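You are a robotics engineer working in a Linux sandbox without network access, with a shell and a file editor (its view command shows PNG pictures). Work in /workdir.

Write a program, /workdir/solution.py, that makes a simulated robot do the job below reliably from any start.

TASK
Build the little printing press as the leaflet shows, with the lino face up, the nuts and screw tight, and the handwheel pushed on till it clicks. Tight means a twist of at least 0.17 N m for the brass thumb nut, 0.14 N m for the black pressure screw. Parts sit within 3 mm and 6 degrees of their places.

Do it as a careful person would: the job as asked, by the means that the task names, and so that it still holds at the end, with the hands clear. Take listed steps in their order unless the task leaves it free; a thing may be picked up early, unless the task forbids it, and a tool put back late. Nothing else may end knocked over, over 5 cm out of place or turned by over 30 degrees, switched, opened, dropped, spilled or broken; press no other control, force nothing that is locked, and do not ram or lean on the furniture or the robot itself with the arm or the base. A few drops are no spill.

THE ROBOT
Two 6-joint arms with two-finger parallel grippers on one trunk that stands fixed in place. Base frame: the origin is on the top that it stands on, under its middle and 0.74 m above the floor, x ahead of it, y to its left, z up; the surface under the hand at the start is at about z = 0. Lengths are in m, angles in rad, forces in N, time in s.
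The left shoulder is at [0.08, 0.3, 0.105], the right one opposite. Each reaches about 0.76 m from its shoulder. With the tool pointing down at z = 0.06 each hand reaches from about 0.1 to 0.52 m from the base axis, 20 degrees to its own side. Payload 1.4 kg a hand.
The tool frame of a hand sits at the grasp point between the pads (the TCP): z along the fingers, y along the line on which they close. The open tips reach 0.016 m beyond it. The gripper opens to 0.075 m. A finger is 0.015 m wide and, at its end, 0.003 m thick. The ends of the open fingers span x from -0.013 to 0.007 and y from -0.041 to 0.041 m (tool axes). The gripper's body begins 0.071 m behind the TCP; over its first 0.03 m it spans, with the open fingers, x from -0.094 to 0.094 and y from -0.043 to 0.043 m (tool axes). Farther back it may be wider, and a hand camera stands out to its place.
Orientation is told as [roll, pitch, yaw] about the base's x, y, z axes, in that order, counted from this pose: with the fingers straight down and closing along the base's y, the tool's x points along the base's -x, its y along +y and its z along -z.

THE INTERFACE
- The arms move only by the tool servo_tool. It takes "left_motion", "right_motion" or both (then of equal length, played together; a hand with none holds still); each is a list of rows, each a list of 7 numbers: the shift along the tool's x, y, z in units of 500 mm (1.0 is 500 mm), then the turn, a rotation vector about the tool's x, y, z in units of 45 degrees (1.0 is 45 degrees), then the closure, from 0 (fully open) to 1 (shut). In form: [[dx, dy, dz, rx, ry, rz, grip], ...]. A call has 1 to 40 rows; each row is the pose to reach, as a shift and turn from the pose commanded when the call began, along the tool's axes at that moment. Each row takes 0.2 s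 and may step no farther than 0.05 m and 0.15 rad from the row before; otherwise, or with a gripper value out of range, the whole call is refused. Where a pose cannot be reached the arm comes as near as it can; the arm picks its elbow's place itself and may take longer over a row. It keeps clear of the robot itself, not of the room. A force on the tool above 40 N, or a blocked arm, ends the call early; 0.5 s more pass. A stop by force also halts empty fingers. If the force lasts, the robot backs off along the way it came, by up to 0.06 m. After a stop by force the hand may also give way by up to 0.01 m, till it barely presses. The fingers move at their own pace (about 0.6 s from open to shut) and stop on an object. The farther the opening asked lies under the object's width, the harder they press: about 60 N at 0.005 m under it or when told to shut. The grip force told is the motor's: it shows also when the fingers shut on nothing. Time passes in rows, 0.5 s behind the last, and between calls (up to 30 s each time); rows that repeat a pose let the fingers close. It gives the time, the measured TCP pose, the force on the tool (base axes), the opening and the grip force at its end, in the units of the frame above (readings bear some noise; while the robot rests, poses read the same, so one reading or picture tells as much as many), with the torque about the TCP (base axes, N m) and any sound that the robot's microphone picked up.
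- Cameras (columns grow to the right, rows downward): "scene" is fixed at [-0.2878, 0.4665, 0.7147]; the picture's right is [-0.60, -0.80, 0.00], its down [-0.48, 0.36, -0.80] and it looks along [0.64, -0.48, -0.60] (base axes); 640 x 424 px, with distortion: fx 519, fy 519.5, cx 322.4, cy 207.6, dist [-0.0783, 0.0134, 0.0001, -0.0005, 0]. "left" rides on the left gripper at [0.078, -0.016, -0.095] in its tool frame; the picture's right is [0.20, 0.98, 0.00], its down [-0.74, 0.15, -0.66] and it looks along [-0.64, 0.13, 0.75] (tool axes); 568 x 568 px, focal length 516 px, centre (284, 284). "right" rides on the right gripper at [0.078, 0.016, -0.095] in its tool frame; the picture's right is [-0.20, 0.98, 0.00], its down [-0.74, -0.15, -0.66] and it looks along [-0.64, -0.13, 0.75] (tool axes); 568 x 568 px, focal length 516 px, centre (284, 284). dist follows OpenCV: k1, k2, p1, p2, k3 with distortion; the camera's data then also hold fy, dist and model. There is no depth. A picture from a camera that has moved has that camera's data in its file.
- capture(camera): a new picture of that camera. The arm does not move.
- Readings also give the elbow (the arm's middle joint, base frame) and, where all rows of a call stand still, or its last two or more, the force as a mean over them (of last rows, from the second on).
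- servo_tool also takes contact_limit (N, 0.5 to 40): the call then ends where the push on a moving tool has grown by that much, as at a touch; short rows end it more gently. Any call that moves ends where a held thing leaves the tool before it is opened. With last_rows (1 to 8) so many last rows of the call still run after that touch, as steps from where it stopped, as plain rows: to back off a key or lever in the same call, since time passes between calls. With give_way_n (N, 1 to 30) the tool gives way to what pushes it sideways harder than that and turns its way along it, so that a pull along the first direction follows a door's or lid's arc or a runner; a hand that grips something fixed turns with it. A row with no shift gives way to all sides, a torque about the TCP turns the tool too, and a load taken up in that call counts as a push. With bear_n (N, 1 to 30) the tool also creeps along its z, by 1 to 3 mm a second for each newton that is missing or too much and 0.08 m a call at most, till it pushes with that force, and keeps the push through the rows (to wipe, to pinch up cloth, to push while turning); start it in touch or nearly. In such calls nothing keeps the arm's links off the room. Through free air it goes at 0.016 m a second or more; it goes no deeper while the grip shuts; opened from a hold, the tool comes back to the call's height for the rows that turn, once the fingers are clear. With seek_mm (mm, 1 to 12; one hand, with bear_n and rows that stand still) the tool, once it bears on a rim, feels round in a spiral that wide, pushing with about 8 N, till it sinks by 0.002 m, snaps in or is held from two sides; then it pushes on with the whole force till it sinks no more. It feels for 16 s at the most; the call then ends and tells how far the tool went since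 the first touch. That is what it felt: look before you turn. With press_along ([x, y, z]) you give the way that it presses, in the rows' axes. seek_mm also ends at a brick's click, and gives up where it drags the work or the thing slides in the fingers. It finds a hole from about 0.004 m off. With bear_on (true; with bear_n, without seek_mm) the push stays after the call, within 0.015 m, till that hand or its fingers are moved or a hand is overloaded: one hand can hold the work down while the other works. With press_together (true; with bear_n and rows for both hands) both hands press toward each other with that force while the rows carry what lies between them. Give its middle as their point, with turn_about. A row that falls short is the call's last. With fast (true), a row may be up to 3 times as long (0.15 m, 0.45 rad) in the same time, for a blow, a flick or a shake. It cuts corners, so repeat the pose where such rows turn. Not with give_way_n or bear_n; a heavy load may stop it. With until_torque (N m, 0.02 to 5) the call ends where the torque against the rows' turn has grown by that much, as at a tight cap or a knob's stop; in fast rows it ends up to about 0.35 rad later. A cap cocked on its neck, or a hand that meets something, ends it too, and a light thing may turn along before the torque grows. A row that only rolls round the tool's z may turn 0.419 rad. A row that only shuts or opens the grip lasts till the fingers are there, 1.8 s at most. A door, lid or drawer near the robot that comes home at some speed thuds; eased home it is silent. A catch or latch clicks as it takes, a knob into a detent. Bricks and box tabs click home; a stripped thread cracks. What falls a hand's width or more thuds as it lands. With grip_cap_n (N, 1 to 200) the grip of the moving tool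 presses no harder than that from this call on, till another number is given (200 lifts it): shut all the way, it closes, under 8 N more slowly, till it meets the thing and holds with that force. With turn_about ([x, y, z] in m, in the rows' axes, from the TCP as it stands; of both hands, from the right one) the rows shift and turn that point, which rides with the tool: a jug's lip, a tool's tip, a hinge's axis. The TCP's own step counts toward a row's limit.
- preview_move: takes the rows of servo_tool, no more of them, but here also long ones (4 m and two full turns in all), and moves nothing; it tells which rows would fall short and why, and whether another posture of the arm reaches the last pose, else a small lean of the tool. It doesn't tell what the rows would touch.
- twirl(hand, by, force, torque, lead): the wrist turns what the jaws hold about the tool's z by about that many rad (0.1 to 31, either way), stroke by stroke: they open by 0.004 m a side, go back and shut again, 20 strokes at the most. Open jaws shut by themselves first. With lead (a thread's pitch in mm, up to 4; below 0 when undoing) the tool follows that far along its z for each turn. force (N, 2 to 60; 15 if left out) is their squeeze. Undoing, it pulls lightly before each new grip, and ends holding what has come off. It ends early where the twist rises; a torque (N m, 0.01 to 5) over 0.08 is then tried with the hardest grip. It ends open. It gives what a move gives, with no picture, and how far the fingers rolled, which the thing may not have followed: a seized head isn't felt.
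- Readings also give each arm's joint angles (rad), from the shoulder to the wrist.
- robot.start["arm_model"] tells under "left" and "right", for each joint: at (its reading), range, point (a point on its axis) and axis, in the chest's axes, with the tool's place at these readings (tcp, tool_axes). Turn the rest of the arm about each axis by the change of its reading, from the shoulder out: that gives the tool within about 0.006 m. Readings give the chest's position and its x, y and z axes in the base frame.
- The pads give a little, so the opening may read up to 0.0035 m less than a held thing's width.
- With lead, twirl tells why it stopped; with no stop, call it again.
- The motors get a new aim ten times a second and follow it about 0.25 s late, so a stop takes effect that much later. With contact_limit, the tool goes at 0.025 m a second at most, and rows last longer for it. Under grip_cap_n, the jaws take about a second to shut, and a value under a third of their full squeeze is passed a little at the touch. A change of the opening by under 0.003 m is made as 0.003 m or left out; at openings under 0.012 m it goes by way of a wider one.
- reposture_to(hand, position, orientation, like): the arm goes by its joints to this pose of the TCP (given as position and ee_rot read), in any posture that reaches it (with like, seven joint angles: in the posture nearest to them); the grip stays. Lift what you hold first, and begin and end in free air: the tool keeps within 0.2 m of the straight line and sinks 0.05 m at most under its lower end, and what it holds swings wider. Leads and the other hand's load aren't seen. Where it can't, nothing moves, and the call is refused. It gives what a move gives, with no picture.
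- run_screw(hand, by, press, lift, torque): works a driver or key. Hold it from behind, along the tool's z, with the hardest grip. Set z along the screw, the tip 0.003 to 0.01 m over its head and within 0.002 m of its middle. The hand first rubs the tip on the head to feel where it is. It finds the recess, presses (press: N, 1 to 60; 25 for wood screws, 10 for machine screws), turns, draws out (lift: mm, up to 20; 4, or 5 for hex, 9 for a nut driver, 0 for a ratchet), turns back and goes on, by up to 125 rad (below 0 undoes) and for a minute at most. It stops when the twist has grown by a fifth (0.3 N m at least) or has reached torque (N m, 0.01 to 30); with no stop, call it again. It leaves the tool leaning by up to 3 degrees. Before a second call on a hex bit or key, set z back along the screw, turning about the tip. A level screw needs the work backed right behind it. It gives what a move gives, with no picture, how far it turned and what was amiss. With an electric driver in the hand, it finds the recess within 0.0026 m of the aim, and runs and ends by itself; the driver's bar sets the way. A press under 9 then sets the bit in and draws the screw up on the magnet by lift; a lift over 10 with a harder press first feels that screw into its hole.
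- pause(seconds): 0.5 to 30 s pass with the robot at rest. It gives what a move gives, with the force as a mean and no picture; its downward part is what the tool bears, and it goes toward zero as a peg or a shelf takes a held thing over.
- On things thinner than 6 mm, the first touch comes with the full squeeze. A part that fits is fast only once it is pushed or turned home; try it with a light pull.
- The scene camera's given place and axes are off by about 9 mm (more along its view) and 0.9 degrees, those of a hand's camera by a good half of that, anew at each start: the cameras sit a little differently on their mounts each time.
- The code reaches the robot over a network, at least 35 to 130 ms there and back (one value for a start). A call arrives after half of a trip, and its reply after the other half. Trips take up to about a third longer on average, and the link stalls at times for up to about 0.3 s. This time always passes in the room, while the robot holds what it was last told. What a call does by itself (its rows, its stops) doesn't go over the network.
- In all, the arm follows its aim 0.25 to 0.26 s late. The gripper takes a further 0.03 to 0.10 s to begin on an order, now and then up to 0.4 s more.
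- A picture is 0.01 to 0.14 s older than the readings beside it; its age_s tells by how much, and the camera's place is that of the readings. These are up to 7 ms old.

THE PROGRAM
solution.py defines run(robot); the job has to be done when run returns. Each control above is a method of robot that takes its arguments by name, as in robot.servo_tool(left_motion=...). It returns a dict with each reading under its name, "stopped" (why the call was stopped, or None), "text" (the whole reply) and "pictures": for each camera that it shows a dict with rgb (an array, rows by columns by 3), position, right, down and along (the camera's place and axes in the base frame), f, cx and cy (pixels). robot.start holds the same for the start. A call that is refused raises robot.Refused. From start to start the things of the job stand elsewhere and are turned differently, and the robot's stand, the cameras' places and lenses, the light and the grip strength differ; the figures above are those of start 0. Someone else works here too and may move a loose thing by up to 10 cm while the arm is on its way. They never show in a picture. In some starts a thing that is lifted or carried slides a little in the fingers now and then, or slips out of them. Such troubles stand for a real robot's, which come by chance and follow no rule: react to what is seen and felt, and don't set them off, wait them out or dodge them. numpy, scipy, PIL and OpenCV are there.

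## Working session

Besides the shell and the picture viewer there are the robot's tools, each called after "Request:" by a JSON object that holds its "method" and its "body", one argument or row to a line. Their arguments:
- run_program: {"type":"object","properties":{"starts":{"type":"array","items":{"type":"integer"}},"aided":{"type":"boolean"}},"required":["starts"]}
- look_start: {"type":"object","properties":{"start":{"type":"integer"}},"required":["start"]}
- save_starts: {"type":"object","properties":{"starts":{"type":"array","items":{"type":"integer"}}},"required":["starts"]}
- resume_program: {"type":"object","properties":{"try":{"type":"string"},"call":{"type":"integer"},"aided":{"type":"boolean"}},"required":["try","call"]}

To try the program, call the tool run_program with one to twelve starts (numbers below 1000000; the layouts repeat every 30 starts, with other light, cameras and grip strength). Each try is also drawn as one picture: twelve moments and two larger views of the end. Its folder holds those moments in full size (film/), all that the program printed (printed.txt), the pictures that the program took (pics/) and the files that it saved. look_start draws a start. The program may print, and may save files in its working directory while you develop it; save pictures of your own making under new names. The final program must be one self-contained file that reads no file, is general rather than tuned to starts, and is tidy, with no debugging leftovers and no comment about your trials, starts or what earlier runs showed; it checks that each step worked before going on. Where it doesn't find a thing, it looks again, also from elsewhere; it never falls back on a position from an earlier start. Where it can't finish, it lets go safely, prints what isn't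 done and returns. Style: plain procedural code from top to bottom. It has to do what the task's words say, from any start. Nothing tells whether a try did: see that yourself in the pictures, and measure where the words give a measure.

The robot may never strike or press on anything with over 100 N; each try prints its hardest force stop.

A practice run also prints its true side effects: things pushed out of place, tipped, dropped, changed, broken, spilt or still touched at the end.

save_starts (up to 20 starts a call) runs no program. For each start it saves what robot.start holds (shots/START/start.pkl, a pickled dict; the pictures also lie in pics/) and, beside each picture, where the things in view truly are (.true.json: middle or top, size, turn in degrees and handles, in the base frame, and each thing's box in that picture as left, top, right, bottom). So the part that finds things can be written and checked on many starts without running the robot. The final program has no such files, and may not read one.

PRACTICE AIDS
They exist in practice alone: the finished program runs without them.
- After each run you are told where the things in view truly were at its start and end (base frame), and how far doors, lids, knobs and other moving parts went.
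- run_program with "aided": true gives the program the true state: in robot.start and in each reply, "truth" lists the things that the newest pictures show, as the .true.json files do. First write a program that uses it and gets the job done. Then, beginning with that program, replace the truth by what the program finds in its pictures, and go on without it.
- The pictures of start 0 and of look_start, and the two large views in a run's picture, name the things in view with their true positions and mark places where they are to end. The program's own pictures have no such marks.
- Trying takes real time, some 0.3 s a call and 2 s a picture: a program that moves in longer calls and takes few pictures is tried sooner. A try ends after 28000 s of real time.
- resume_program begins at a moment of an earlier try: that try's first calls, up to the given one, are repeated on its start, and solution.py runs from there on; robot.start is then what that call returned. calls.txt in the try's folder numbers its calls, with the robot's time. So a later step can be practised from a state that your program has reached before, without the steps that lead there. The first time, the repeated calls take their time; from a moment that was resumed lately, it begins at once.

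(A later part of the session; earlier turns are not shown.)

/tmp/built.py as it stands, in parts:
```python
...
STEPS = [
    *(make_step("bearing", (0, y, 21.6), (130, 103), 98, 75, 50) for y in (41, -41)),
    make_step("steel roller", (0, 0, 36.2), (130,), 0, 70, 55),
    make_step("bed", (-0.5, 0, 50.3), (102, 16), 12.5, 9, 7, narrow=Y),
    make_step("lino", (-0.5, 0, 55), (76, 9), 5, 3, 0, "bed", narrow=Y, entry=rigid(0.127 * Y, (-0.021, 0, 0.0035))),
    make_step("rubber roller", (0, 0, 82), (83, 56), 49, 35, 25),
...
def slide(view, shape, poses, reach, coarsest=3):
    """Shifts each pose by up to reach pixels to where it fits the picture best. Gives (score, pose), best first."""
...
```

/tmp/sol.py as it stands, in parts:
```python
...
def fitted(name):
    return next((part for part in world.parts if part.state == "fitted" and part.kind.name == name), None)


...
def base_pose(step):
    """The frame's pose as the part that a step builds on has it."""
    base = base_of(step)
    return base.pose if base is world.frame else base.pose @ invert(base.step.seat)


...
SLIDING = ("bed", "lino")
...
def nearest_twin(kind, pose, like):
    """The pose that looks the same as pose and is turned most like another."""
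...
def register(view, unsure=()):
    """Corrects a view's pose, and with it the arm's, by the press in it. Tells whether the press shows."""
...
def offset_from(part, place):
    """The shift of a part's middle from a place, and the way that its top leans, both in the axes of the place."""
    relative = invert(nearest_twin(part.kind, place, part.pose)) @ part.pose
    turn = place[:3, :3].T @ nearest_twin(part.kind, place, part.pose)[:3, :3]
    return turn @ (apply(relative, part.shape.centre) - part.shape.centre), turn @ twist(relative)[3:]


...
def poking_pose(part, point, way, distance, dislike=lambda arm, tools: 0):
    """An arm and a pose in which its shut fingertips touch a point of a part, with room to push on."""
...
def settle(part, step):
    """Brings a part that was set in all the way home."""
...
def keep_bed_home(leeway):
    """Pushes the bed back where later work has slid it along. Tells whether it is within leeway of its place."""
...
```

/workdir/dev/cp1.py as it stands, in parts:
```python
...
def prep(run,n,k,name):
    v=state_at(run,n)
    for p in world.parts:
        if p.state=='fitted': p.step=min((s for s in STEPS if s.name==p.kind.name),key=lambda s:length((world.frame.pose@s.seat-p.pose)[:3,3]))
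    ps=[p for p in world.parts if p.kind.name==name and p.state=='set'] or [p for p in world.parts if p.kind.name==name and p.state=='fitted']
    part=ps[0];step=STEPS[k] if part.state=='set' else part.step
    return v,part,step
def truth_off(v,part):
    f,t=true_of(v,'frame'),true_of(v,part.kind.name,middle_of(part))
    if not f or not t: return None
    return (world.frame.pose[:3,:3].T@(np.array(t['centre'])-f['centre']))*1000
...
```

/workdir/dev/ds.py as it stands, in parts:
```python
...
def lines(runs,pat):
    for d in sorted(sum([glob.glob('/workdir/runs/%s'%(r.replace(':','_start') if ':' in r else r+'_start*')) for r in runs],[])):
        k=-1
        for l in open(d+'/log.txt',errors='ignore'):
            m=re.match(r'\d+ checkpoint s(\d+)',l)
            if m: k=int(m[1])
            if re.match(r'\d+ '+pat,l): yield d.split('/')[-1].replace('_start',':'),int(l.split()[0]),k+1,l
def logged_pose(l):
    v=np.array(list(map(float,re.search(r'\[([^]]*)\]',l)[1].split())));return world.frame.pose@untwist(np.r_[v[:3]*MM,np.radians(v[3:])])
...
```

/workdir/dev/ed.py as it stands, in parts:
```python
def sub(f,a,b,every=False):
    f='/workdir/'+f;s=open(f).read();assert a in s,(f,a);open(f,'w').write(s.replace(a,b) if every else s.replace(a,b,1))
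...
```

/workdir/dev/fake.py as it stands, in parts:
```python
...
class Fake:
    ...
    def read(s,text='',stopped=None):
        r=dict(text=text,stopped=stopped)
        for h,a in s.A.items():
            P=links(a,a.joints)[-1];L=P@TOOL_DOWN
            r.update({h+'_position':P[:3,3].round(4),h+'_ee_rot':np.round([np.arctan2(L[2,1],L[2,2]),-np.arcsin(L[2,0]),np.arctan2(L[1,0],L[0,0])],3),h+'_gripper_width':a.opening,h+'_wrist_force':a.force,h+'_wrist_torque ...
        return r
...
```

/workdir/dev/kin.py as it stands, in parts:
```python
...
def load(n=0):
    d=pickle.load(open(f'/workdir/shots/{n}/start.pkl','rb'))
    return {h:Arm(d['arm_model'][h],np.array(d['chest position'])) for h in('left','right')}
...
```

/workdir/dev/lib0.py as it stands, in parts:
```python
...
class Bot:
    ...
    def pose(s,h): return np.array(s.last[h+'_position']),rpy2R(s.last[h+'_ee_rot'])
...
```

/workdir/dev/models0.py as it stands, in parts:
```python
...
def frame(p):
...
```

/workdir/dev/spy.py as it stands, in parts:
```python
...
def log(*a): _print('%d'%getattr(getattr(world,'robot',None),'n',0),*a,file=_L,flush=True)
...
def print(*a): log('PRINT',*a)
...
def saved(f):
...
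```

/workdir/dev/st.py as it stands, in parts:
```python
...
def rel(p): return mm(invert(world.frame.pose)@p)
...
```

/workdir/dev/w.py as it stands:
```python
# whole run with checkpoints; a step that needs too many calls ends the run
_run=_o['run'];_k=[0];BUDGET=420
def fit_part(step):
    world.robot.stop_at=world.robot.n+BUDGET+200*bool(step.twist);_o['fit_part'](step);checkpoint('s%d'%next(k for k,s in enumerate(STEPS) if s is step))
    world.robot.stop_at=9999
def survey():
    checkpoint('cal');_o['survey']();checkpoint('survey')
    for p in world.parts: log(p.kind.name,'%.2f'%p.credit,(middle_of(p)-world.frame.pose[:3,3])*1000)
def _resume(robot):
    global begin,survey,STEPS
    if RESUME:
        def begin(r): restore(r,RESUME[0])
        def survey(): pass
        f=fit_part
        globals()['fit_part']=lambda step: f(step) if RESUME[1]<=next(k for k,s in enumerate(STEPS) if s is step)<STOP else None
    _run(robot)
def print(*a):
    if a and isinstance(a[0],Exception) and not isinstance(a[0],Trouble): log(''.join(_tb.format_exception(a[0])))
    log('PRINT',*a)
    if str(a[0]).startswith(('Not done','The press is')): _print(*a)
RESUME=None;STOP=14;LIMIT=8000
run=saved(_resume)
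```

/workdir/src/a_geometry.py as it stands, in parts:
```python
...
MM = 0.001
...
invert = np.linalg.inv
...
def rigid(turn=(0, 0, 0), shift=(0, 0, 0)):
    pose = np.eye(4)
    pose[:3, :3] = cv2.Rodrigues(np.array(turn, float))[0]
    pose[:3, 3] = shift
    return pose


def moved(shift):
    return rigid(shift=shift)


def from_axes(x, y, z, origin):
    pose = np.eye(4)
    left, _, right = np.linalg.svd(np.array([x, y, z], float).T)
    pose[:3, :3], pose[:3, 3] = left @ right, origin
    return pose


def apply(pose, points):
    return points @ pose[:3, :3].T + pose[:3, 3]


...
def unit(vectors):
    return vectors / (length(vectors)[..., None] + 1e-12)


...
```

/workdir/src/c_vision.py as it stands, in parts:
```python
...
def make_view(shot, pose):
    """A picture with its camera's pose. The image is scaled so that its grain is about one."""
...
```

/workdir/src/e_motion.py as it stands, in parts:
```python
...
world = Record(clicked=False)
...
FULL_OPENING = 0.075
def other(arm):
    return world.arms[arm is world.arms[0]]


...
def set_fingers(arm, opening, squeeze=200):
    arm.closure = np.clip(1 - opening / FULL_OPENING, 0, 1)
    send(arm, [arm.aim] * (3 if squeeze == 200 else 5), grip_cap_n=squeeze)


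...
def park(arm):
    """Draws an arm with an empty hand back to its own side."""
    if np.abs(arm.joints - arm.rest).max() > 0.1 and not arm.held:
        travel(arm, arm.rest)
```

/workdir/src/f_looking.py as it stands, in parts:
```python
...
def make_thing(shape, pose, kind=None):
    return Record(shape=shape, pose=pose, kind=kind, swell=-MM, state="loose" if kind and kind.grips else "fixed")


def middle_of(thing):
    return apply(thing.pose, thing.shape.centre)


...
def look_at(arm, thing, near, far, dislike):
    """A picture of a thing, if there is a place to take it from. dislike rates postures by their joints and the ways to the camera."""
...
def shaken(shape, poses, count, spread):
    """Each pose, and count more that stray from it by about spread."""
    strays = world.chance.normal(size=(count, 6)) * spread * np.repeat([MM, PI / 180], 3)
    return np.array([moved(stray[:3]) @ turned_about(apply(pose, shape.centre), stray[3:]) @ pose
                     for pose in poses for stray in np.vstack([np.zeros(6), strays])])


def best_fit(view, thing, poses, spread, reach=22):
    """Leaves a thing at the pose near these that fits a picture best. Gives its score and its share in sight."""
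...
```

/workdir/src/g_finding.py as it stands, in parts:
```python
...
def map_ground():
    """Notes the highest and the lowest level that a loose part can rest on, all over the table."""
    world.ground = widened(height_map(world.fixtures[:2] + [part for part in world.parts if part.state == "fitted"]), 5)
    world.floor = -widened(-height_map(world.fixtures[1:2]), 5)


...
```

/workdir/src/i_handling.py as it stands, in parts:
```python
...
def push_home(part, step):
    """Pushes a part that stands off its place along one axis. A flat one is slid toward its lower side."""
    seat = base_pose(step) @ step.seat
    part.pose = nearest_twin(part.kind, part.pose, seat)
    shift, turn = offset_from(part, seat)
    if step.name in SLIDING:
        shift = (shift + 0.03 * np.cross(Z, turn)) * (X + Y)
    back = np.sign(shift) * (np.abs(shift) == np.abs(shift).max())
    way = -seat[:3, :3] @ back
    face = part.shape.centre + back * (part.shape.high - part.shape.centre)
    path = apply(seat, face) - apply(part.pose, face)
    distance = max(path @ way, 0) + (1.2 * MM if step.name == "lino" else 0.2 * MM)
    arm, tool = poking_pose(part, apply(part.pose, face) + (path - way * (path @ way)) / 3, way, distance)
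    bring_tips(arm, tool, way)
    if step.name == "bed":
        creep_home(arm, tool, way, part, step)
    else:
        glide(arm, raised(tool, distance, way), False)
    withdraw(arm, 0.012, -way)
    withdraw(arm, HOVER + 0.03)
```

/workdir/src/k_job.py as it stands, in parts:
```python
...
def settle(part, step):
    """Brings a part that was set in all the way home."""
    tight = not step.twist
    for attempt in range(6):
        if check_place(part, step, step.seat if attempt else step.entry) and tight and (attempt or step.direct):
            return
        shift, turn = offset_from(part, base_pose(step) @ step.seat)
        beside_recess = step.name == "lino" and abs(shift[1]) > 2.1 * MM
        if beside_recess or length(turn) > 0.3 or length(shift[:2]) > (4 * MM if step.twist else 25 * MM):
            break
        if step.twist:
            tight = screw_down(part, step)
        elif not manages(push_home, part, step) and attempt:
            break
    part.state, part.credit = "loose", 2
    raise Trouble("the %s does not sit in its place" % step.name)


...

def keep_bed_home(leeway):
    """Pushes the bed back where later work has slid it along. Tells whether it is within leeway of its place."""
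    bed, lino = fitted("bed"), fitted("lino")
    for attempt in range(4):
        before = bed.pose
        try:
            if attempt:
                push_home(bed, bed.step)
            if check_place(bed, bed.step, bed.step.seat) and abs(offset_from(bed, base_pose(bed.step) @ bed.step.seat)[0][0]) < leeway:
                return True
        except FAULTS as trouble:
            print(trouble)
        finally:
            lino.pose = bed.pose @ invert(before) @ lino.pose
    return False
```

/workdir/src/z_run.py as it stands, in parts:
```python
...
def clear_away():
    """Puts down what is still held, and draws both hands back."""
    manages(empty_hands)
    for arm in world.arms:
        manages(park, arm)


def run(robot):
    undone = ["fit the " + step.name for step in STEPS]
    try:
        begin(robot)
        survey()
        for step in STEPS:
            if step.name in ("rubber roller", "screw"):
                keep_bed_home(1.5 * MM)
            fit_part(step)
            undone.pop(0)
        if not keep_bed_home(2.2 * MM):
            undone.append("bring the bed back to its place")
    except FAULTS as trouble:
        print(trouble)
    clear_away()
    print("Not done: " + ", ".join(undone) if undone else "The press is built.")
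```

```bash
cd /workdir; cat src/c_vision.py; sed -n 1,75p src/h_planning.py
```

```text
# ---------------------------------------------------------------- pictures

def make_view(shot, pose):
    """A picture with its camera's pose. The image is scaled so that its grain is about one."""
    rgb = shot["rgb"].astype(np.float32)
    image = np.sqrt(cv2.GaussianBlur(rgb, (0, 0), 0.7) + 4)
    grain = np.median(length(image[:, 2:] - image[:, :-2]))
    return Record(rgb=rgb, image=image / max(grain, 0.05), pose=pose, f=shot["f"], size=np.array(rgb.shape[1::-1]),
                  centre=np.array([shot["cx"], shot["cy"]]) - 0.5, white=np.median(rgb, axis=(0, 1)),
                  screens=[], balls=np.zeros((0, 4)), maps={}, blurred={})


def project(view, points):
    """Pixels of points that are given in the camera's axes."""
    return points[..., :2] / np.maximum(points[..., 2:], 1e-3) * view.f + view.centre


def look_up(image, pixels):
    pixels = pixels.astype(np.float32).reshape(len(pixels), -1, 2)
    return cv2.remap(image, pixels[..., 0], pixels[..., 1], cv2.INTER_LINEAR, borderMode=cv2.BORDER_REPLICATE)


def outline(shape, eye):
    """The edge samples that an eye sees on the shape alone."""
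    towards = eye - shape.edges[:, :3]
    one, two = (np.sum(towards * shape.edges[:, k:k + 3], axis=1) > 0 for k in (6, 9))
    edges = shape.edges[(one ^ two) | (one & two & shape.sharp)]
    return edges[~hidden(shape, eye, edges[:, :3])]


def facing_skin(shape, eye):
    index = np.nonzero(np.sum(unit(eye - shape.skin[:, :3]) * shape.skin[:, 3:], axis=1) > 0.15)[0]
    return index[~hidden(shape, eye, shape.skin[index, :3])]


def in_sight(view, thing, points, screens):
    """Which points of a thing lie in the picture and behind none of the screens."""
    placed = apply(thing.pose, points)
    local = apply(invert(view.pose), placed)
    pixels = project(view, local)
    clear = (pixels > 4).all(1) & (pixels < view.size - 5).all(1) & (local[:, 2] > 0.02)
    eye = view.pose[:3, 3]
    rays, reach = unit(placed - eye), length(placed - eye)[:, None]
    ahead = rays @ (view.balls[:, :3] - eye).T
    clear &= ~((length(view.balls[:, :3] - eye) ** 2 - ahead ** 2 < view.balls[:, 3] ** 2) & (ahead > 0) & (ahead < reach)).any(1)
    for screen in screens:
        middle = apply(screen.pose, screen.shape.centre) - eye
        near = clear & (middle @ middle - (rays @ middle) ** 2 < (screen.shape.radius + 2 * MM) ** 2)
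        if screen is not thing and near.any():
            back = invert(screen.pose)
            clear[near] = ~hidden(screen.shape, apply(back, eye), apply(back, placed[near]), screen.swell)
    return clear


def screens_of(view, things):
    """What may hide something in a view: the given things, and the hands as they stood then."""
    return list(things) + [Record(shape=shape, pose=view.pose @ pose, swell=swell) for shape, pose, swell in view.screens]


def edge_pixels(view, relative, edges):
    """Camera points, pixels and image normals of edge samples."""
    points = apply(relative, edges[:, :3])
    pixels = project(view, points)
    along = unit(project(view, points + 0.1 * MM * edges[:, 3:6] @ relative[:3, :3].T) - pixels)
    return points, pixels, along[:, ::-1] * [1, -1]


def seen_edges(view, thing, things):
    edges = outline(thing.shape, apply(invert(thing.pose), view.pose[:3, 3]))
    return edges[in_sight(view, thing, edges[:, :3], screens_of(view, things))]


def coarseness(view, shape, points):
    """How many pixels a shape's knurls span in a picture."""
    return int(np.clip(shape.rough * view.f / points[:, 2].mean() + 0.5, 1, 4))


def match_edges(view, pixels, normals, width, coarse):
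    """For each sample: the offset to the likeliest edge across it, in units of coarse pixels, and how good that edge is."""
    if coarse not in view.blurred:
        view.blurred[coarse] = cv2.GaussianBlur(view.image, (0, 0), 0.01 + 0.7 * np.sqrt(coarse ** 2 - 1))
    reach = int(max(3, 2.5 * width))
    offsets = np.arange(-reach - 1, reach + 1.01, 0.5)
    line = pixels[:, None] + offsets[:, None] * normals[:, None] * coarse
    aside = normals[:, None, ::-1] * [coarse, -coarse]
    strands = [look_up(view.blurred[coarse], line + k * aside) for k in (-2, 0, 2)]
    profile = sum(strands) / 3
    across = length(profile[:, 3:-1] - profile[:, 1:-3])
    along = length((strands[2] - strands[0])[:, 2:-2]) / 4
    offsets = offsets[2:-2]
    peak = np.zeros_like(across)
    peak[:, 1:-1] = (across[:, 1:-1] > across[:, :-2]) & (across[:, 1:-1] >= across[:, 2:])
    worth = peak * across ** 2 / (across ** 2 + 2 + 2 * along ** 2) * np.exp(-0.5 * (offsets / width) ** 2)
    best, rows = worth.argmax(1).clip(1, len(offsets) - 2), np.arange(len(pixels))
    a, b, c = (across[rows, best + k] for k in (-1, 0, 1))
    return offsets[best] + 0.25 * np.clip((a - c) / np.minimum(a - 2 * b + c, -1e-6), -2, 2), worth[rows, best]


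def tie(first, on_first, second, on_second, spread):
    """A belief that two places coincide, within spread (mm and degrees, in their own axes)."""
    return first, on_first, second, on_second, 1 / (np.array(spread) * np.repeat([MM, PI / 180], 3))


def adjust(free, sights, ties, things, widths):
    """Moves the free views and things till the edges of all sights (view, thing) lie on the pictures' edges.

    Gives the covariance of the first of them, in its own axes."""
    place = {id(item): slice(6 * k, 6 * k + 6) for k, item in enumerate(free)}

    def spread_out(*parts):
        rows = np.zeros((len(parts[0][1]), 6 * len(free)))
        for item, columns in parts:
            if id(item) in place:
                rows[:, place[id(item)]] += columns
        return rows

    for round_, width in enumerate(widths):
        if round_ % 2 == 0:
            samples = [seen_edges(view, thing, things) for view, thing in sights]
        slopes, misses, worths = [np.zeros((0, 6 * len(free)))], [[]], [[]]
        for (view, thing), edges in zip(sights, samples):
            if len(edges) < 6:
                continue
            relative = invert(view.pose) @ thing.pose
            points, pixels, normals = edge_pixels(view, relative, edges)
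            coarse = coarseness(view, thing.shape, points)
            miss, worth = match_edges(view, pixels, normals, width, coarse)
            pull = np.c_[normals, -np.sum(normals * points[:, :2], axis=1) / points[:, 2]] * view.f / coarse / points[:, 2:]
            own = pull @ relative[:3, :3]
            slopes.append(spread_out((thing, np.c_[own, np.cross(edges[:, :3], own)]),
                                     (view, -np.c_[pull, np.cross(points, pull)])))
            misses.append(miss)
            worths.append(worth / max(1, width / 1.5) ** 2)
        slopes, misses, worths = np.vstack(slopes), np.concatenate(misses), np.concatenate(worths)
        stiffness, drive = np.eye(6 * len(free)) * 1e-3, np.zeros(6 * len(free))
        for first, on_first, second, on_second, weights in ties:
            rows = weights[:, None] * spread_out((first, -adjoint(invert(on_first))), (second, adjoint(invert(on_second))))
            stiffness += rows.T @ rows
            drive -= rows.T @ (weights * twist(invert(first.pose @ on_first) @ second.pose @ on_second))
        step = np.zeros(6 * len(free))
        for _ in range(4):
            weighted = slopes.T * (worths / (1 + ((misses - slopes @ step) / (0.5 * width)) ** 2))
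            step = np.linalg.solve(weighted @ slopes + stiffness, weighted @ misses + drive)
        for item in free:
            item.pose = item.pose @ untwist(step[place[id(item)]])
    return invert(weighted @ slopes + stiffness)[:6, :6]


def fit_score(view, thing, things):
    """How well the picture bears out a thing's edges, most of all its silhouette, and the share of them in sight."""
    eye = apply(invert(thing.pose), view.pose[:3, 3])
    whole = outline(thing.shape, eye)
    edges = whole[in_sight(view, thing, whole[:, :3], screens_of(view, things))]
    if len(edges) < 12:
        return 0, 0
    points, pixels, normals = edge_pixels(view, invert(view.pose) @ thing.pose, edges)
    misses, worths = match_edges(view, pixels, normals, 3, coarseness(view, thing.shape, points))
    hits = worths * (np.abs(misses) < 1.2)
    rim = np.prod([np.sum((eye - edges[:, :3]) * edges[:, k:k + 3], axis=1) for k in (6, 9)], axis=0) < 0
    present = np.average(np.minimum(hits / 0.5, 1), weights=0.3 + rim)
    return 0.4 * hits.sum() / (worths.sum() + 0.1) + 0.6 * present, len(edges) / len(whole)

# ---------------------------------------------------------------- choosing grasps
# The hand comes and goes straight from above, so a map of heights tells where it has room.

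MAP_CORNER, MAP_SIZE = np.array([-0.2, -0.9]), np.array([1000, 1800])
HOVER = 0.045


def height_map(things):
    """The top of the highest thing over each square millimetre."""
    heights = np.zeros(MAP_SIZE, np.float32)
    for thing in things:
        for solid, planes in zip(thing.shape.solids, np.split(thing.shape.planes, thing.shape.first[1:])):
            corners = (apply(thing.pose, solid)[:, :2] - MAP_CORNER) / MM
            low, high = (np.clip(end, 0, MAP_SIZE).astype(int) for end in (corners.min(0), corners.max(0) + 2))
            patch = np.s_[low[0]:high[0], low[1]:high[1]]
            normals = planes[:, :3] @ thing.pose[:3, :3].T
            rise = np.where(np.abs(normals[:, 2]) < 1e-6, 1e-6, normals[:, 2])
            cells = np.moveaxis(np.mgrid[patch], 0, 2) * MM + MAP_CORNER
            levels = (normals @ thing.pose[:3, 3] - planes[:, 3] - cells @ normals[:, :2].T) / rise
            top = levels[..., rise > 0].min(2)
            heights[patch] = np.maximum(heights[patch], top * (top > levels[..., rise < 0].max(2)))
    return heights


def widened(heights, radius):
    return cv2.dilate(heights, cv2.getStructuringElement(cv2.MORPH_ELLIPSE, (2 * radius + 1,) * 2))


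def headroom(heights, points):
    """How far the lowest of some points is above the map."""
    cells = ((points[..., :2] - MAP_CORNER) / MM + 0.5).astype(int).clip(0, MAP_SIZE - 1)
    return (points[..., 2] - heights[cells[..., 0], cells[..., 1]]).min(-1)


def maps_around(part, tight, roomy, resting=False):
    """Maps of all but a part, widened by the room that the hand needs and by the room that it likes."""
    heights = height_map(obstacles(part))
    sink = headroom(heights, apply(part.pose, part.shape.hull_points)) if resting else 0
    heights += np.clip(sink, -0.006, 0.005) * (sink < 0.005)
    return widened(heights, tight), widened(heights, roomy)


def reach_costs(arm, tools, shifts):
    """The strain of the worst posture that the tools have at these shifts."""
    costs = np.zeros(tools.shape[:-2])
    for shift in shifts:
        open_ = np.isfinite(costs)
        joints = joints_for(arm, moved(shift) @ tools[open_])
        costs[open_] = np.maximum(costs[open_], strain(arm, joints, 0.02 if arm.held else 0.06))
    return costs


def way_out(tool):
    """The steepest way up along the faces that the fingers close on."""
    return unit(Z - tool[2, 1] * tool[:3, 1])


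def grasp_costs(arm, kind, grasps, pose, maps, shifts, drop=0, releasing=False):
    """For each twin and grasp on a part at a pose: a cost, and how far above the pose the hand has to stop."""
    tools = (pose @ kind.twins)[:, None] @ grasps.poses
    slants, stops = np.abs(tools[..., :3, 1] @ unit(shifts[0])), np.zeros(tools.shape[:2])
    costs = np.where((tools[..., 2, 2] < 0.2) & (slants < (0.2 if releasing else 0.6)), 0.4 * (1 + tools[..., 2, 2]) + 2 * slants, np.inf)
    costs[np.isfinite(costs)] += reach_costs(arm, tools[np.isfinite(costs)], shifts)
    for failure in world.failures:
        costs += 2 * np.exp(-np.sum(((tools - failure) / [0.7, 0.7, 0.7, 0.03]) ** 2, axis=(2, 3)))
    for t, g in zip(*np.nonzero(np.isfinite(costs))):
        opening = min(grasps.widths[g] + 7, 75) if releasing else grasps.openings[g]
        points = apply(tools[t, g].astype(np.float32), hand_points(arm.side, int(grasps.widths[g]), int(opening)))
        if slants[t, g] > 0.1:
            points = np.vstack([points, points + 0.02 * way_out(tools[t, g])])
        stops[t, g] = max(0, MM - headroom(maps[0], points))
        squeeze = np.clip(2 * MM - stops[t, g] - headroom(maps[1], points), 0, 0.008)
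        costs[t, g] += np.inf if stops[t, g] > drop else 80 * stops[t, g] + 150 * squeeze
    return costs, stops
```

```bash
cd /workdir; cat dev/ds.py; grep -n "def fitted" -A8 src/*.py; grep -n "def base_of" -A12 src/*.py; sed -n 75,212p src/h_planning.py
```

```text
# dataset helpers
from st import *
import re
TN={'bearing':'bronze fork bearing','block':'black pressure block','steel roller':'steel roller','rubber roller':'black rubber roller','bed':'press bed','lino':'lino block','yoke':'steel yoke','bridge':'green bridge plate','nut':'brass thumb nut','screw':'black pressure screw','handwheel':'red handwheel','frame':'press frame'}
def lines(runs,pat):
    for d in sorted(sum([glob.glob('/workdir/runs/%s'%(r.replace(':','_start') if ':' in r else r+'_start*')) for r in runs],[])):
        k=-1
        for l in open(d+'/log.txt',errors='ignore'):
            m=re.match(r'\d+ checkpoint s(\d+)',l)
            if m: k=int(m[1])
            if re.match(r'\d+ '+pat,l): yield d.split('/')[-1].replace('_start',':'),int(l.split()[0]),k+1,l
def logged_pose(l):
    v=np.array(list(map(float,re.search(r'\[([^]]*)\]',l)[1].split())));return world.frame.pose@untwist(np.r_[v[:3]*MM,np.radians(v[3:])])
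def true_of(v,name,near=None):
    ts=[t for t in v.truth or [] if t['name']==TN[name]]
    return min(ts,key=lambda t:0 if near is None else length(np.array(t['centre'])-near)) if ts else None
def pair(run,n):
    fs=[int(f[-8:-4]) for f in sorted(glob.glob(rundir(run)+'/v/*.pkl'))];m=fs[fs.index(n)-1];s0=state_at(run,m);own=state_at(run,n);w=other(own.arm)
    side=add_screens(make_view(dict(rgb=s0.rgb,f=s0.f,cx=s0.centre[0]+.5,cy=s0.centre[1]+.5),camera_at(w,w.joints)),w,w.joints);side.arm,side.joints,side.white,side.n,side.truth=w,w.joints,s0.white,m,s0.truth
    for p in world.parts:
        if p.state=='fitted': p.step=min((s for s in STEPS if s.name==p.kind.name),key=lambda s:length((world.frame.pose@s.seat-p.pose)[:3,3]))
    return own,side
def overlay(view,things,tag='',s=320):
    im=(255*(view.rgb/255.)**0.6).astype(np.uint8);U=[edge_pixels(view,invert(view.pose)@t.pose,seen_edges(view,t,scenery()))[1] for t in things]
    u=project(view,apply(invert(view.pose)@things[0].pose,things[0].shape.cloud));c=(u.min(0)+u.max(0))/2;r=min(284,(u.max(0)-u.min(0)).max()*0.7+40);c=(c.clip(r,568-r)-r).astype(int);r=int(2*r)
    im=cv2.resize(im[c[1]:c[1]+r,c[0]:c[0]+r],(s,s),interpolation=cv2.INTER_CUBIC if r<s else cv2.INTER_AREA)
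    for k,uv in enumerate(U):
        for u in uv: cv2.circle(im,tuple((((u-c+0.5)*s/r-0.5)*16).astype(int)),12,[(255,0,255),(0,255,255),(255,255,0)][k%3],-1,cv2.LINE_AA,4)
    im=np.ascontiguousarray(im[::-1,::-1]);cv2.putText(im,'%d%s %s'%(view.n,view.arm.name[0],tag),(3,16),0,0.55,(255,255,0),2);return im
src/h_planning.py:97:def fitted(name):
src/h_planning.py-98-    return next((part for part in world.parts if part.state == "fitted" and part.kind.name == name), None)
src/h_planning.py-99-
src/h_planning.py-100-
src/h_planning.py-101-def base_of(step):
src/h_planning.py-102-    return fitted(step.base) or world.frame
src/h_planning.py-103-
src/h_planning.py-104-
src/h_planning.py-105-def base_pose(step):
src/h_planning.py:101:def base_of(step):
src/h_planning.py-102-    return fitted(step.base) or world.frame
src/h_planning.py-103-
src/h_planning.py-104-
src/h_planning.py-105-def base_pose(step):
src/h_planning.py-106-    """The frame's pose as the part that a step builds on has it."""
src/h_planning.py-107-    base = base_of(step)
src/h_planning.py-108-    return base.pose if base is world.frame else base.pose @ invert(base.step.seat)
src/h_planning.py-109-
src/h_planning.py-110-
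src/h_planning.py-111-def way_of(step):
src/h_planning.py-112-    return world.frame.pose[:3, :3] @ step.way
src/h_planning.py-113-
    return costs, stops


def grasps_of(kind):
    """The grasps on a kind in which the pads have enough to hold and the rest of the hand keeps off."""
    if kind.grasps is None:
        pad = box(np.arange(-12, 6.5), [0], np.arange(-8, 16)) * MM
        pad = pad[depth(fingers_shape(0), pad + MM * Y) < 0]
        rows = []
        for closing, width, middles in kind.grips:
            for middle, turn, reach, sign in itertools.product(middles, np.arange(0, 360, 7.5), (13, 9, 2), (1, -1)[:2 - kind.round]):
                ahead = rigid(closing * np.radians(turn))[:3, :3] @ np.roll(closing, 1)
                pose = from_axes(np.cross(sign * closing, ahead), sign * closing, ahead, np.multiply(middle, MM)) @ moved((MM, 0, -reach * MM))
                area = min((depth(kind.shape, apply(pose, pad + side * (width / 2 - 1) * MM * Y)) < 0).sum() for side in (1, -1))
                lever = length(np.multiply(middle, MM) - kind.shape.centre)
                if area > 24 and gap(hand_shape(1, width + 7), pose, kind.shape, HERE) > 1.5 * MM:
                    cost = 40 / area + 100 * lever * (1 + kind.weight) / np.sqrt(area) + 0.3 * (reach > 9) + 0.6 * (width < 12)
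                    rows.append((pose, width, min(75, width + 12), cost))
        kind.grasps = Record(**dict(zip(("poses", "widths", "openings", "costs"), map(np.array, zip(*rows)))))
    return kind.grasps


def fitted(name):
    return next((part for part in world.parts if part.state == "fitted" and part.kind.name == name), None)


def base_of(step):
    return fitted(step.base) or world.frame


def base_pose(step):
    """The frame's pose as the part that a step builds on has it."""
    base = base_of(step)
    return base.pose if base is world.frame else base.pose @ invert(base.step.seat)


def way_of(step):
    return world.frame.pose[:3, :3] @ step.way


def seat_costs(arm, part, grasps, step):
    """For each twin and grasp: the cost of setting a part in, and how far above its seat it is let go.

    A held part gets some slack. The screw's knob should not hide its shank from the hand's camera."""
    shifts, slack = [way_of(step) * (step.gates[0] + 0.005), np.zeros(3)], bool(arm.held)
    maps = [heights + (step.room - 2) * (1 - 0.3 * slack) * MM for heights in maps_around(part, step.room - slack, 2 * step.room)]
    costs, stops = grasp_costs(arm, part.kind, grasps, base_pose(step) @ step.entry, maps, shifts, step.drop + 2 * MM * slack, True)
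    costs += 5 * (step.name == "screw") * (unit((grasps.poses @ arm.eye)[:, :3, 3] - part.shape.centre)[:, 2] > 0.72)
    return np.where(arm.side * step.way[1] < 0, np.inf, costs), stops


def free_spots(part, count):
    """Places on the board with room round them, spread over what the arms reach."""
    taken = height_map(obstacles(part)) > BOARD_TOP + 0.004
    room = cv2.distanceTransform((~taken).astype(np.uint8), cv2.DIST_L2, 3) * MM
    inset = part.shape.radius / MM
    spots = apply(world.fixtures[1].pose, box(np.arange(inset - 165, 100, 10), np.arange(-300, 301, 10), [0]) * MM)
    cells = ((spots[:, :2] - MAP_CORNER) / MM).astype(int)
    space = np.minimum(room[cells[:, 0], cells[:, 1]] - part.shape.radius, length(spots[:, :2] - middle_of(world.frame)[:2]) - 0.11)
    chosen = []
    for aim in np.linspace(-0.15, 0.2, count):
        worth = space.clip(None, 0.04) - 0.15 * length(spots[:, :2] - (0.25, aim)) - (space < 0.012)
        chosen.append(spots[worth.argmax()])
    return np.unique(chosen, axis=0)


def table_costs(arm, kind, grasps, poses):
    """For each pose on the open table and each grasp: a rough cost of the best twin."""
    costs = np.full((len(poses), len(kind.twins), len(grasps.poses)), np.inf)
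    corners = np.array([hand_shape(arm.side, int(opening)).corners for opening in grasps.openings])
    for k, pose in enumerate(poses):
        tools = (pose @ kind.twins)[:, None] @ grasps.poses
        lowest = np.einsum("tgd,gnd->tgn", tools[..., 2, :3], corners).min(2) + tools[..., 2, 3]
        fine = (tools[..., 2, 2] < -0.2) & (np.abs(tools[..., 2, 1]) < 0.2) & (lowest > BOARD_TOP + 0.5 * MM)
        costs[k][fine] = reach_costs(arm, tools[fine], [HOVER * Z, 0 * Z]) + 0.8 * (1 + tools[fine][:, 2, 2])
    return costs.min(1)


def table_poses(part):
    """Steady poses in which a part can be put down."""
    kind = part.kind
    ups = {"screw": [X], "nut": [Z, -Z, X]}.get(kind.name, kind.ups)
    return np.array([moved(spot) @ pose for spot in free_spots(part, 3) for pose in rest_poses(kind, ups, 30)])


def shifted_poses(part):
    """Poses on free spots of the board in which a part lies the same way up as now."""
    level = resting(part.shape, part.pose[2, :3])
    return np.array([moved(spot) @ turn @ level for spot in free_spots(part, 5) for turn in spin(2, np.arange(12) * PI / 6)])


def regrasp_costs(part, picks, seats, toll):
    """Poses to put a part down in, and for each of them, each arm and each grasp the cost of going on that way."""
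    kind, grasps = part.kind, grasps_of(part.kind)
    poses, maps = table_poses(part), maps_around(part, 2, 8)
    table = np.stack([table_costs(arm, kind, grasps, poses) for arm in world.arms], axis=1)
    checked = set()
    while True:
        onward = seats
        for _ in range(4):
            values = (table + grasps.costs + onward).min((1, 2)) + toll
            through = table + values[:, None, None]
            onward = np.minimum(seats, through.min(0))
        first = (through + picks).min((1, 2)).argmin()
        second = (through + table[first] + grasps.costs).min((1, 2)).argmin()
        if {first, second} <= checked or len(checked) > 24:
            return poses, through
        for k in {first, second} - checked:
            checked.add(k)
            table[k] = [grasp_costs(arm, kind, grasps, poses[k], maps, [HOVER * Z, 0 * Z], MM)[0].min(0) for arm in world.arms]


def plan(part, step, toll):
    """The arm and grasp to take a part with, and the poses to put it down in, best first, if it cannot go straight in.

    toll is the cost of putting it down and taking it anew. Where no grasp leads on, the part is only moved into the open."""
    kind, grasps = part.kind, grasps_of(part.kind)
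    maps = maps_around(part, 2, 8, True)
    picks, stops = np.swapaxes([grasp_costs(arm, kind, grasps, part.pose, maps, [HOVER * Z, 0 * Z], 8 * MM) for arm in world.arms], 0, 1)
    picks += grasps.costs + 400 * stops
    deep = np.where(stops > 3 * MM, np.inf, picks)
    onward = seats = np.array([seat_costs(arm, part, grasps, step)[0].min(0) for arm in world.arms])
    if not (deep.min(1) + seats).min() < (seats + grasps.costs).min() + toll + 1:
        poses, through = regrasp_costs(part, deep.min(1), seats, toll)
        onward = np.minimum(seats, through.min(0))
    totals = deep + onward[:, None]
    stuck = not np.isfinite(totals.min())
    if not np.isfinite(picks.min()):
        doubt(part)
        raise Trouble("there is no way to take the %s" % kind.name)
    a, t, g = np.unravel_index((picks if stuck else totals).argmin(), totals.shape)
    pose = invert(part.pose) @ moved(stops[a, t, g] * Z) @ part.pose @ kind.twins[t] @ grasps.poses[g]
    grasp = Record(pose=pose, width=grasps.widths[g], opening=grasps.openings[g], cost=totals.min())
    if stuck:
        return world.arms[a], grasp, list(world.chance.permutation(shifted_poses(part)))
    if onward[a, g] == seats[a, g]:
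        return world.arms[a], grasp, []
    return world.arms[a], grasp, [poses[k] for k in np.argsort(through[:, a, g])[:12] if np.isfinite(through[k, a, g])]
```

```bash
cd /workdir/dev; cat st.py; cat > ln1.py <<'E'
# seated versus still tilted lino: free fits from both guesses
from cp1 import *
import json
def both_fits(v,part,step):
    seat=nearest_twin(part.kind,base_pose(step)@step.seat,part.pose);out=[]
    tilt=nearest_twin(part.kind,base_pose(step)@step.seat@rigid(0.095*Y,(-0.003,0,0.0026)),part.pose)
    for g in (seat,tilt):
        part.pose=g;s,sh=best_fit(v,part,[g],(2,2,4,2,2,2));sf,tr=offset_from(part,base_pose(step)@step.seat)
        out.append('%.2f/%.2f %s %5.1f'%(s,sh,(sf*1000).round(1),np.degrees(tr[1])))
    return ' | '.join(out)
def foreign(pic,frame=(0.33,-0.079),run='041_start292'):
    v,part,step=prep('036:125',293,4,'lino')
    d=json.load(open(f'/workdir/runs/{run}/pics/{pic}.json'));d['rgb']=cv2.imread(f'/workdir/runs/{run}/pics/{pic}.png')[...,::-1]
    w=make_view(d,from_axes(*map(np.array,(d['right'],d['down'],d['along'],d['position']))));w.screens=v.screens[:1];w.n=int(pic[:3]);w.arm=v.arm
    known=world.frame.pose;parts=world.parts;world.parts=[];world.fixtures=world.fixtures[:1]
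    poses=shaken(world.frame.shape,[moved((*frame,0.006))],100,np.array([10,10,10,4,4,6]))
    print(best_fit(w,world.frame,[p for _,p in slide(w,world.frame.shape,poses,80)[:4]],(30,30,30,6,6,6)))
    w.pose=known@invert(world.frame.pose)@w.pose;world.frame.pose=known;world.parts=[p for p in parts if p.state!='loose']
    return w,part,step
if __name__=='__main__':
  if sys.argv[1]=='x':
    w,part,step=foreign('316_left');print(unit(w.pose[:3,3]-middle_of(part)).round(1),both_fits(w,part,step))
  else:
   for run,n,k,l in lines(sys.argv[1].split(','),'seat lino'):
    v,part,step=prep(run,n,k,'lino')
    if rel(logged_pose(l))[0]<-9: continue
    part.pose=base_pose(step)@step.seat;ok=register(v,SLIDING)
    print(run,n,unit(v.pose[:3,3]-middle_of(part)).round(1),ok,both_fits(v,part,step),None if truth_off(v,part) is None else truth_off(v,part).round(0),flush=True)
E
export OMP_NUM_THREADS=1 OPENBLAS_NUM_THREADS=1; nproc; (python ln1.py x > /tmp/x.txt 2>&1 & python ln1.py 031 >/tmp/a.txt 2>&1 & python ln1.py 032 > /tmp/b.txt 2>&1 & python ln1.py 036 >/tmp/c.txt 2>&1; wait); cat /tmp/x.txt /tmp/a.txt /tmp/b.txt /tmp/c.txt | cut -c1-170
```

```text
# offline: load the program with a saved state.  from st import *; v=state_at(dir,n)
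import sys,os; sys.path.insert(0,'/workdir/dev')
from dv import *
import glob as _g
_src=''.join(open(f).read() for f in sorted(_g.glob('/workdir/src/*.py')))
open('/tmp/built.py','w').write(_src);exec(compile(_src,'/tmp/built.py','exec'),globals())
def rundir(d): return d if '/' in d else _g.glob('/workdir/runs/%s'%d.replace(':','_start'))[0]
def load_state(d):
    world.kinds,world.chance=getattr(world,'kinds',None) or make_kinds(),np.random.default_rng(0)
    if not hasattr(world,'_sh'): world._sh=frame_shape(),board_shape(),surroundings_shape()
    world.fixtures=[make_thing(s,d['frame']) for s in world._sh];world.frame=world.fixtures[0]
    world.unseen,world.margin,world.failures,world.looker=d['unseen'],d['margin'],d['failures'],None;world.mistakes=[]
    world.parts=[Record(**p|dict(kind=world.kinds[p['kind']],shape=world.kinds[p['kind']].shape)) for p in d['parts']]
    world.arms=[Record(**a|dict(held=None if a['held'] is None else world.parts[a['held']])) for a in d['arms']]
    map_ground()
def state_at(run,n):
    r=rundir(run);d=pickle.load(open(f'{r}/v/{n:04d}.pkl','rb'));load_state(d);arm=[a for a in world.arms if a.name==d['arm']][0]
    rgb=cv2.imread(f'{r}/v/{n:04d}.png')[...,::-1]
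    v=add_screens(make_view(dict(rgb=rgb,f=arm.sample.f,cx=arm.sample.centre[0]+.5,cy=arm.sample.centre[1]+.5),camera_at(arm,arm.joints)),arm,arm.joints)
    v.arm,v.joints,v.white,v.truth,v.n=arm,arm.joints,d['white'],d['truth'],n;return v
def mm(T): return np.r_[twist(T)[:3]*1000,np.degrees(twist(T)[3:])].round(1)
def rel(p): return mm(invert(world.frame.pose)@p)
_ls=load_state
def load_state(d):
    _ls(d)
    for arm in world.arms:
        if not hasattr(arm,'rest'):
            arm.bars=np.zeros((0,6));arm.rest=solve(arm,moved((0.24,0.41*arm.side,0.2))@rigid(0.55*arm.side*Z)@rigid(-0.3*Y)@TOOL_DOWN);arm.neighbour=balls(arm,arm.rest)[:7]*(1-2*Y)
1
(np.float64(0.5012939870247165), 0.7589900535577658)
[-0.6  0.2  0.8] 0.63/0.87 [-5.3  3.1  4. ]   2.4 | 0.91/0.92 [-7.1  4.1  2.5]  11.3
031:60 339 [-0.5  0.3  0.8] True 0.76/1.00 [ 1.7 -0.9 -0.1]  -0.5 | 0.81/1.00 [ 1.4 -0.5  2.1]   4.6 [  2.   0. -11.]
031:61 304 [-0.9  0.   0.4] True 0.89/0.48 [ 0.8 -2.   6.5]  -0.8 | 0.73/0.39 [-1.9  0.1  2.4]   4.8 [ -1.  -0. -11.]
031:62 291 [-0.9 -0.2  0.3] True 0.91/0.47 [-0.6 -1.1  0.5]   0.7 | 0.78/0.43 [-6.5  0.2 -1.1]   2.8 [  0.  -0. -11.]
031:63 380 [-0.8  0.2  0.6] True 0.95/0.89 [0.8 0.3 0.6]   0.4 | 0.87/1.00 [-0.1  0.6  3.3]   5.4 [  0.   0. -11.]
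031:67 302 [-0.9  0.1  0.4] True 0.96/0.56 [-0.6 -0.7  0.5]  -0.2 | 0.88/0.70 [-4.5 -1.8  4.3]   5.0 [ -1.   0. -11.]
031:68 371 [-0.9 -0.1  0.4] True 0.87/0.36 [ 0.1 -0.9  0. ]  -0.1 | 0.81/0.58 [-2.7 -5.2  9.2]   2.3 [  0.  -0. -11.]
031:69 317 [-0.6 -0.1  0.8] True 0.75/0.82 [-0.7 -0.1  0.6]  -0.4 | 0.77/1.00 [-3.7 -0.6  6.5]   6.6 [ -1.   0. -11.]
031:78 295 [-0.5  0.3  0.8] True 0.72/0.96 [ 0.9 -0.1 -0.1]  -1.0 | 0.86/0.98 [-2.4  1.4  7. ]   6.8 [  0.   0. -11.]
031:83 269 [-0.9  0.1  0.4] True 0.82/0.50 [-2.1 -0.   1.2]   1.1 | 0.82/0.50 [-5.2 -0.8  2.4]   2.4 [  1.  -0. -11.]
031:85 289 [-0.5 -0.2  0.8] True 0.82/1.00 [ 0.1 -0.8  1.2]   0.6 | 0.88/1.00 [ 0.8 -0.8  1.6]   4.2 [  0.   0. -11.]
032:100 276 [-0.9 -0.1  0.4] True 0.95/0.59 [ 0.6 -2.1  7.8]  -0.6 | 0.95/0.70 [-0.  -2.7  8.9]   1.3 [ 1. -3. -9.]
032:101 287 [-0.8  0.1  0.5] True 0.90/0.78 [ 2.7 -1.2 -0.4]  -0.7 | 0.87/0.94 [-5.3  0.1  6.6]   5.8 [  3.  -0. -11.]
032:102 309 [-0.5  0.1  0.9] True 0.83/1.00 [-0.2  0.5  1.7]  -0.1 | 0.88/1.00 [0.7 0.4 1.6]   3.4 [ -1.  -0. -11.]
032:103 305 [-0.9 -0.2  0.5] True 0.94/0.42 [-1.  -0.7  1.2]   0.3 | 0.96/0.43 [-4.8 -1.1  3.7]   2.5 [  2.   0. -11.]
032:104 279 [-0.5  0.2  0.8] True 0.83/1.00 [ 0.5  0.5 -0.2]  -0.5 | 0.89/1.00 [ 1.3  0.5 -0.3]   1.7 [  6.  -0. -11.]
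032:110 318 [0.4 0.9 0.1] True 0.77/0.43 [ 2.4 -2.8  1.7]   1.7 | 0.77/0.42 [ 0.6 -1.6  1.3]   2.0 [  1.   1. -11.]
032:114 278 [-0.6  0.2  0.8] True 0.97/0.98 [-0.2  0.3  1.3]   0.0 | 0.98/0.96 [-0.5  0.4  1.6]   0.2 [  2.   0. -11.]
032:116 317 [-0.5  0.1  0.8] True 0.83/0.99 [-1.3  0.3  3.3]   0.7 | 0.89/1.00 [-1.   0.7  4.7]   5.8 [  1.   0. -11.]
032:117 289 [-0.5  0.2  0.8] True 0.81/1.00 [ 0.7 -0.4  0.7]  -0.4 | 0.91/1.00 [ 1.4 -0.3  1. ]   3.4 [  1.  -0. -11.]
032:118 314 [-0.3  0.2  0.9] True 0.98/0.88 [ 1.6  0.2 -1. ]  -0.9 | 0.98/0.95 [ 1.5  0.3 -0.8]  -0.6 [  1.  -0. -11.]
032:119 268 [-0.4  0.1  0.9] True 0.93/0.96 [ 1.7  1.3 -1.3]  -1.4 | 0.97/1.00 [0.7 0.9 1.9]   3.5 [  1.   0. -11.]
036:124 264 [ 0.2 -0.8  0.5] True 0.81/0.44 [-0.1  1.6 -0.8]   1.7 | 0.69/0.39 [ 1.9 -2.8  1.3]   4.0 [  1.  -0. -11.]
036:125 293 [-0.6  0.3  0.7] True 0.75/0.87 [-1.   0.3  1.6]   0.4 | 0.76/1.00 [-2.5  0.3  5.6]   6.3 [  1.   0. -11.]
036:126 295 [-0.5  0.3  0.8] True 0.78/0.67 [ 2.3 -2.  -2.8]  -1.8 | 0.78/0.95 [-2.2  0.8  6.2]   6.5 [  1.   0. -11.]
036:135 291 [-0.8  0.1  0.6] True 0.89/0.83 [-1.8  0.3  1.9]   0.3 | 0.88/0.83 [-2.2  0.3  2.1]   0.4 [  2.   0. -11.]
036:136 297 [-0.6  0.2  0.8] True 0.92/0.84 [-0.1  1.3  1.4]   0.4 | 0.79/1.00 [-2.2  1.7  6.3]   6.7 [  1.  -0. -11.]
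036:137 274 [-0.6 -0.3  0.7] True 0.76/0.96 [ 2.6  0.1 -0.5]   2.5 | 0.75/0.99 [ 1.9 -0.1  0.2]   3.4 [  0.   0. -11.]
036:139 321 [-0.9 -0.1  0.3] True 0.94/0.45 [-1.2 -0.8  0.4]   0.5 | 0.84/0.55 [-2.9 -0.8  3. ]   5.2 [  0.   0. -11.]
036:141 337 [-0.9 -0.   0.3] True 0.95/0.36 [-1.1  0.2  0.7]   0.3 | 0.94/0.40 [-1.9  0.7  2.4]   4.3 [  2.   1. -11.]
036:142 301 [ 0.3 -0.7  0.7] True 0.82/0.50 [ 1.1 -0.1  0.8]   0.1 | 0.69/0.56 [0.8 0.5 0.3]   0.6 [  1.   0. -11.]
036:145 273 [-0.7 -0.1  0.7] True 0.90/0.87 [ 0.3 -1.   0.3]  -0.5 | 0.90/0.87 [-0.1 -0.5  0.7]  -0.3 [  0.   0. -11.]
```

```bash
cd /workdir/dev; cat ed.py mk.py; PYTHONPATH=. python - <<'E'
from ed import *
sub(K,'''    """Brings a part that was set in all the way home."""
    tight = not step.twist
    for attempt in range(6):
''','''    """Brings a part that was set in all the way home. A push on the lino may take the bed along, so that is checked first."""
    tight = not step.twist
    for attempt in range(6):
        if attempt and step.name == "lino":
            keep_bed_home(part, 1.5 * MM)
''')
sub(K,'def keep_bed_home(leeway):','def keep_bed_home(lino, leeway):')
sub(K,'    bed, lino = fitted("bed"), fitted("lino")\n','    bed = fitted("bed")\n')
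sub(Z,'''            if step.name in ("rubber roller", "screw"):
                keep_bed_home(1.5 * MM)''','''            if step.name == "screw":
                keep_bed_home(fitted("lino"), 1.5 * MM)''')
sub(Z,'keep_bed_home(2.2 * MM)','keep_bed_home(fitted("lino"), 2.2 * MM)')
sub(I,'''    path = apply(seat, face) - apply(part.pose, face)
    distance = max(path @ way, 0) + (1.2 * MM if step.name == "lino" else 0.2 * MM)
    arm, tool = poking_pose(part, apply(part.pose, face) + (path - way * (path @ way)) / 3, way, distance)
''','''    distance = max((apply(seat, face) - apply(part.pose, face)) @ way, 0) + (1.5 * MM if step.name == "lino" else 0.2 * MM)
    arm, tool = poking_pose(part, apply(part.pose, face), way, distance)
''')
E
cat > r292.py <<'E'
def _lino(robot):
    begin(robot)
    for s in STEPS[:5]:
        k=world.kinds[s.name];p=make_thing(k.shape,world.frame.pose@s.entry,k);p.state,p.step,p.credit='fitted',s,3;world.parts.append(p)
    p.state='set';map_ground();bed=fitted('bed');step=STEPS[4]
    p.pose=world.frame.pose@step.seat
    for arm in world.arms:
        park(other(arm));set_fingers(arm,FULL_OPENING)
        for w in [(-1,0,0.2),(-0.9,0.1,0.4),(-0.8,0,0.6),(-0.5,0.2,0.8),(0,1,0.2),(0,0.9,0.45)]:
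            look_at(arm,p,0.21,0.33,lambda j,ways:-30*ways@unit(np.array(w)*[1,arm.side,1]));log('shot',w)
    p.pose=world.frame.pose@step.entry
    g=globals();cp,ph=g['check_place'],g['push_home']
    def c1(*a): g['check_place']=cp;return True
    def p1(*a): g['push_home']=ph
    g['check_place'],g['push_home']=c1,p1
    settle(p,step);log('settled')
    for arm in world.arms:
        park(other(arm));set_fingers(arm,FULL_OPENING)
        for w in [(-1,0,0.2),(-0.9,0.1,0.4),(0,1,0.2)]:
            look_at(arm,p,0.21,0.33,lambda j,ways:-30*ways@unit(np.array(w)*[1,arm.side,1]));log('shot',w)
    clear_away()
run=saved(_lino)
E
cd ..; python dev/mk.py spy.py w.py r292.py; grep -n "def make_arm" -A28 src/d_arms.py; grep -n "def forget" -A10 src/g_finding.py
```

```text
def sub(f,a,b,every=False):
    f='/workdir/'+f;s=open(f).read();assert a in s,(f,a);open(f,'w').write(s.replace(a,b) if every else s.replace(a,b,1))
def cut(f,a,b,new=''):
    f='/workdir/'+f;s=open(f).read();i=s.index(a);j=s.index(b,i+1) if b else len(s);open(f,'w').write(s[:i]+new+s[j:])
A,B,C,CS,D,E,F,G,H,I,J,Z=['src/'+n+'.py' for n in 'a_geometry b_shapes c_vision c_with_search d_arms e_motion f_looking g_finding h_planning i_handling j_screwing z_run'.split()]
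W,K='src/j_wheel.py','src/k_job.py'
import sys,glob,re
src=''.join(open(f).read() for f in sorted(glob.glob('/workdir/src/*.py')))
if len(sys.argv)<2:
    src=re.sub(r'(?m)^ *log\(.*\n','',src);assert ', cost=totals.min()' in src;src=src.replace(', cost=totals.min()','')
for f in sys.argv[1:]: src+='\n\n'+open('/workdir/dev/'+f).read()
open('/workdir/solution.py','w').write(src)
136:def make_arm(start, name):
137-    model = start["arm_model"][name]
138-    limits = np.array(model["range"])[JOINTS]
139-    limits[0] = np.sort(limits[0] * model["axis"][0][2])
140-    limits[2, 0], limits[4] = 0.5, (0.4, PI - 0.4)
141-    side = 1 if name == "left" else -1
142-    arm = Record(name=name, side=side, limits=limits, errors=np.zeros(18), sightings=[], droop=np.zeros(6), closure=0,
143-                 held=None, white=None, offset=np.eye(4), bars=np.zeros((0, 6)),
144-                 base=np.add(start["chest position"], [*model["point"][0][:2], model["point"][1][2]]),
145-                 lens=invert(read_pose(start, name)) @ camera_pose(start["pictures"][name]))
146-    arm.eye = arm.lens
147-    arm.rest = solve(arm, moved((0.24, 0.41 * side, 0.2)) @ rigid(0.55 * side * Z) @ rigid(-0.3 * Y) @ TOOL_DOWN)
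148-    arm.neighbour = balls(arm, arm.rest)[:7] * (1 - 2 * Y)
149-    return arm
150-
130:def forget(part):
131-    """Takes a part off the list, and asks for a new look round the place where it was."""
132-    world.parts, part.state = without(world.parts, [part]), "lost"
133-    near = np.exp(-(length(CELLS[:, :2] - middle_of(part)[:2]) / 0.12) ** 4)
134-    world.unseen = np.maximum(world.unseen, 3 * near * (promise(CELLS) > 0))
135-
136-
137-def doubt(part):
138-    """Forgets a part, and trusts later sightings in its place less."""
139-    world.mistakes.append((part.kind, middle_of(part)))
140-    forget(part)
```

Request:
{"method": "save_starts", "body": {
  "starts": [292]
}}

```text
shots/292: start.pkl, pics/000_scene.true.json, pics/000_right.true.json, pics/000_left.true.json
```

```bash
cd /workdir; python - <<'E'
s=open('dev/r292.py').read()
s=s.replace("    begin(robot)\n","""    now=robot.start;robot.start=_pk.load(open('/workdir/shots/292/start.pkl','rb'));g=globals();tk=g['take']
    def t1(r): g['take']=tk;tk(now)
    g['take']=t1;begin(robot)
""")
open('dev/r292.py','w').write(s)
E
python dev/mk.py spy.py w.py r292.py; ls shots/292
```

```text
pics
start.pkl
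```

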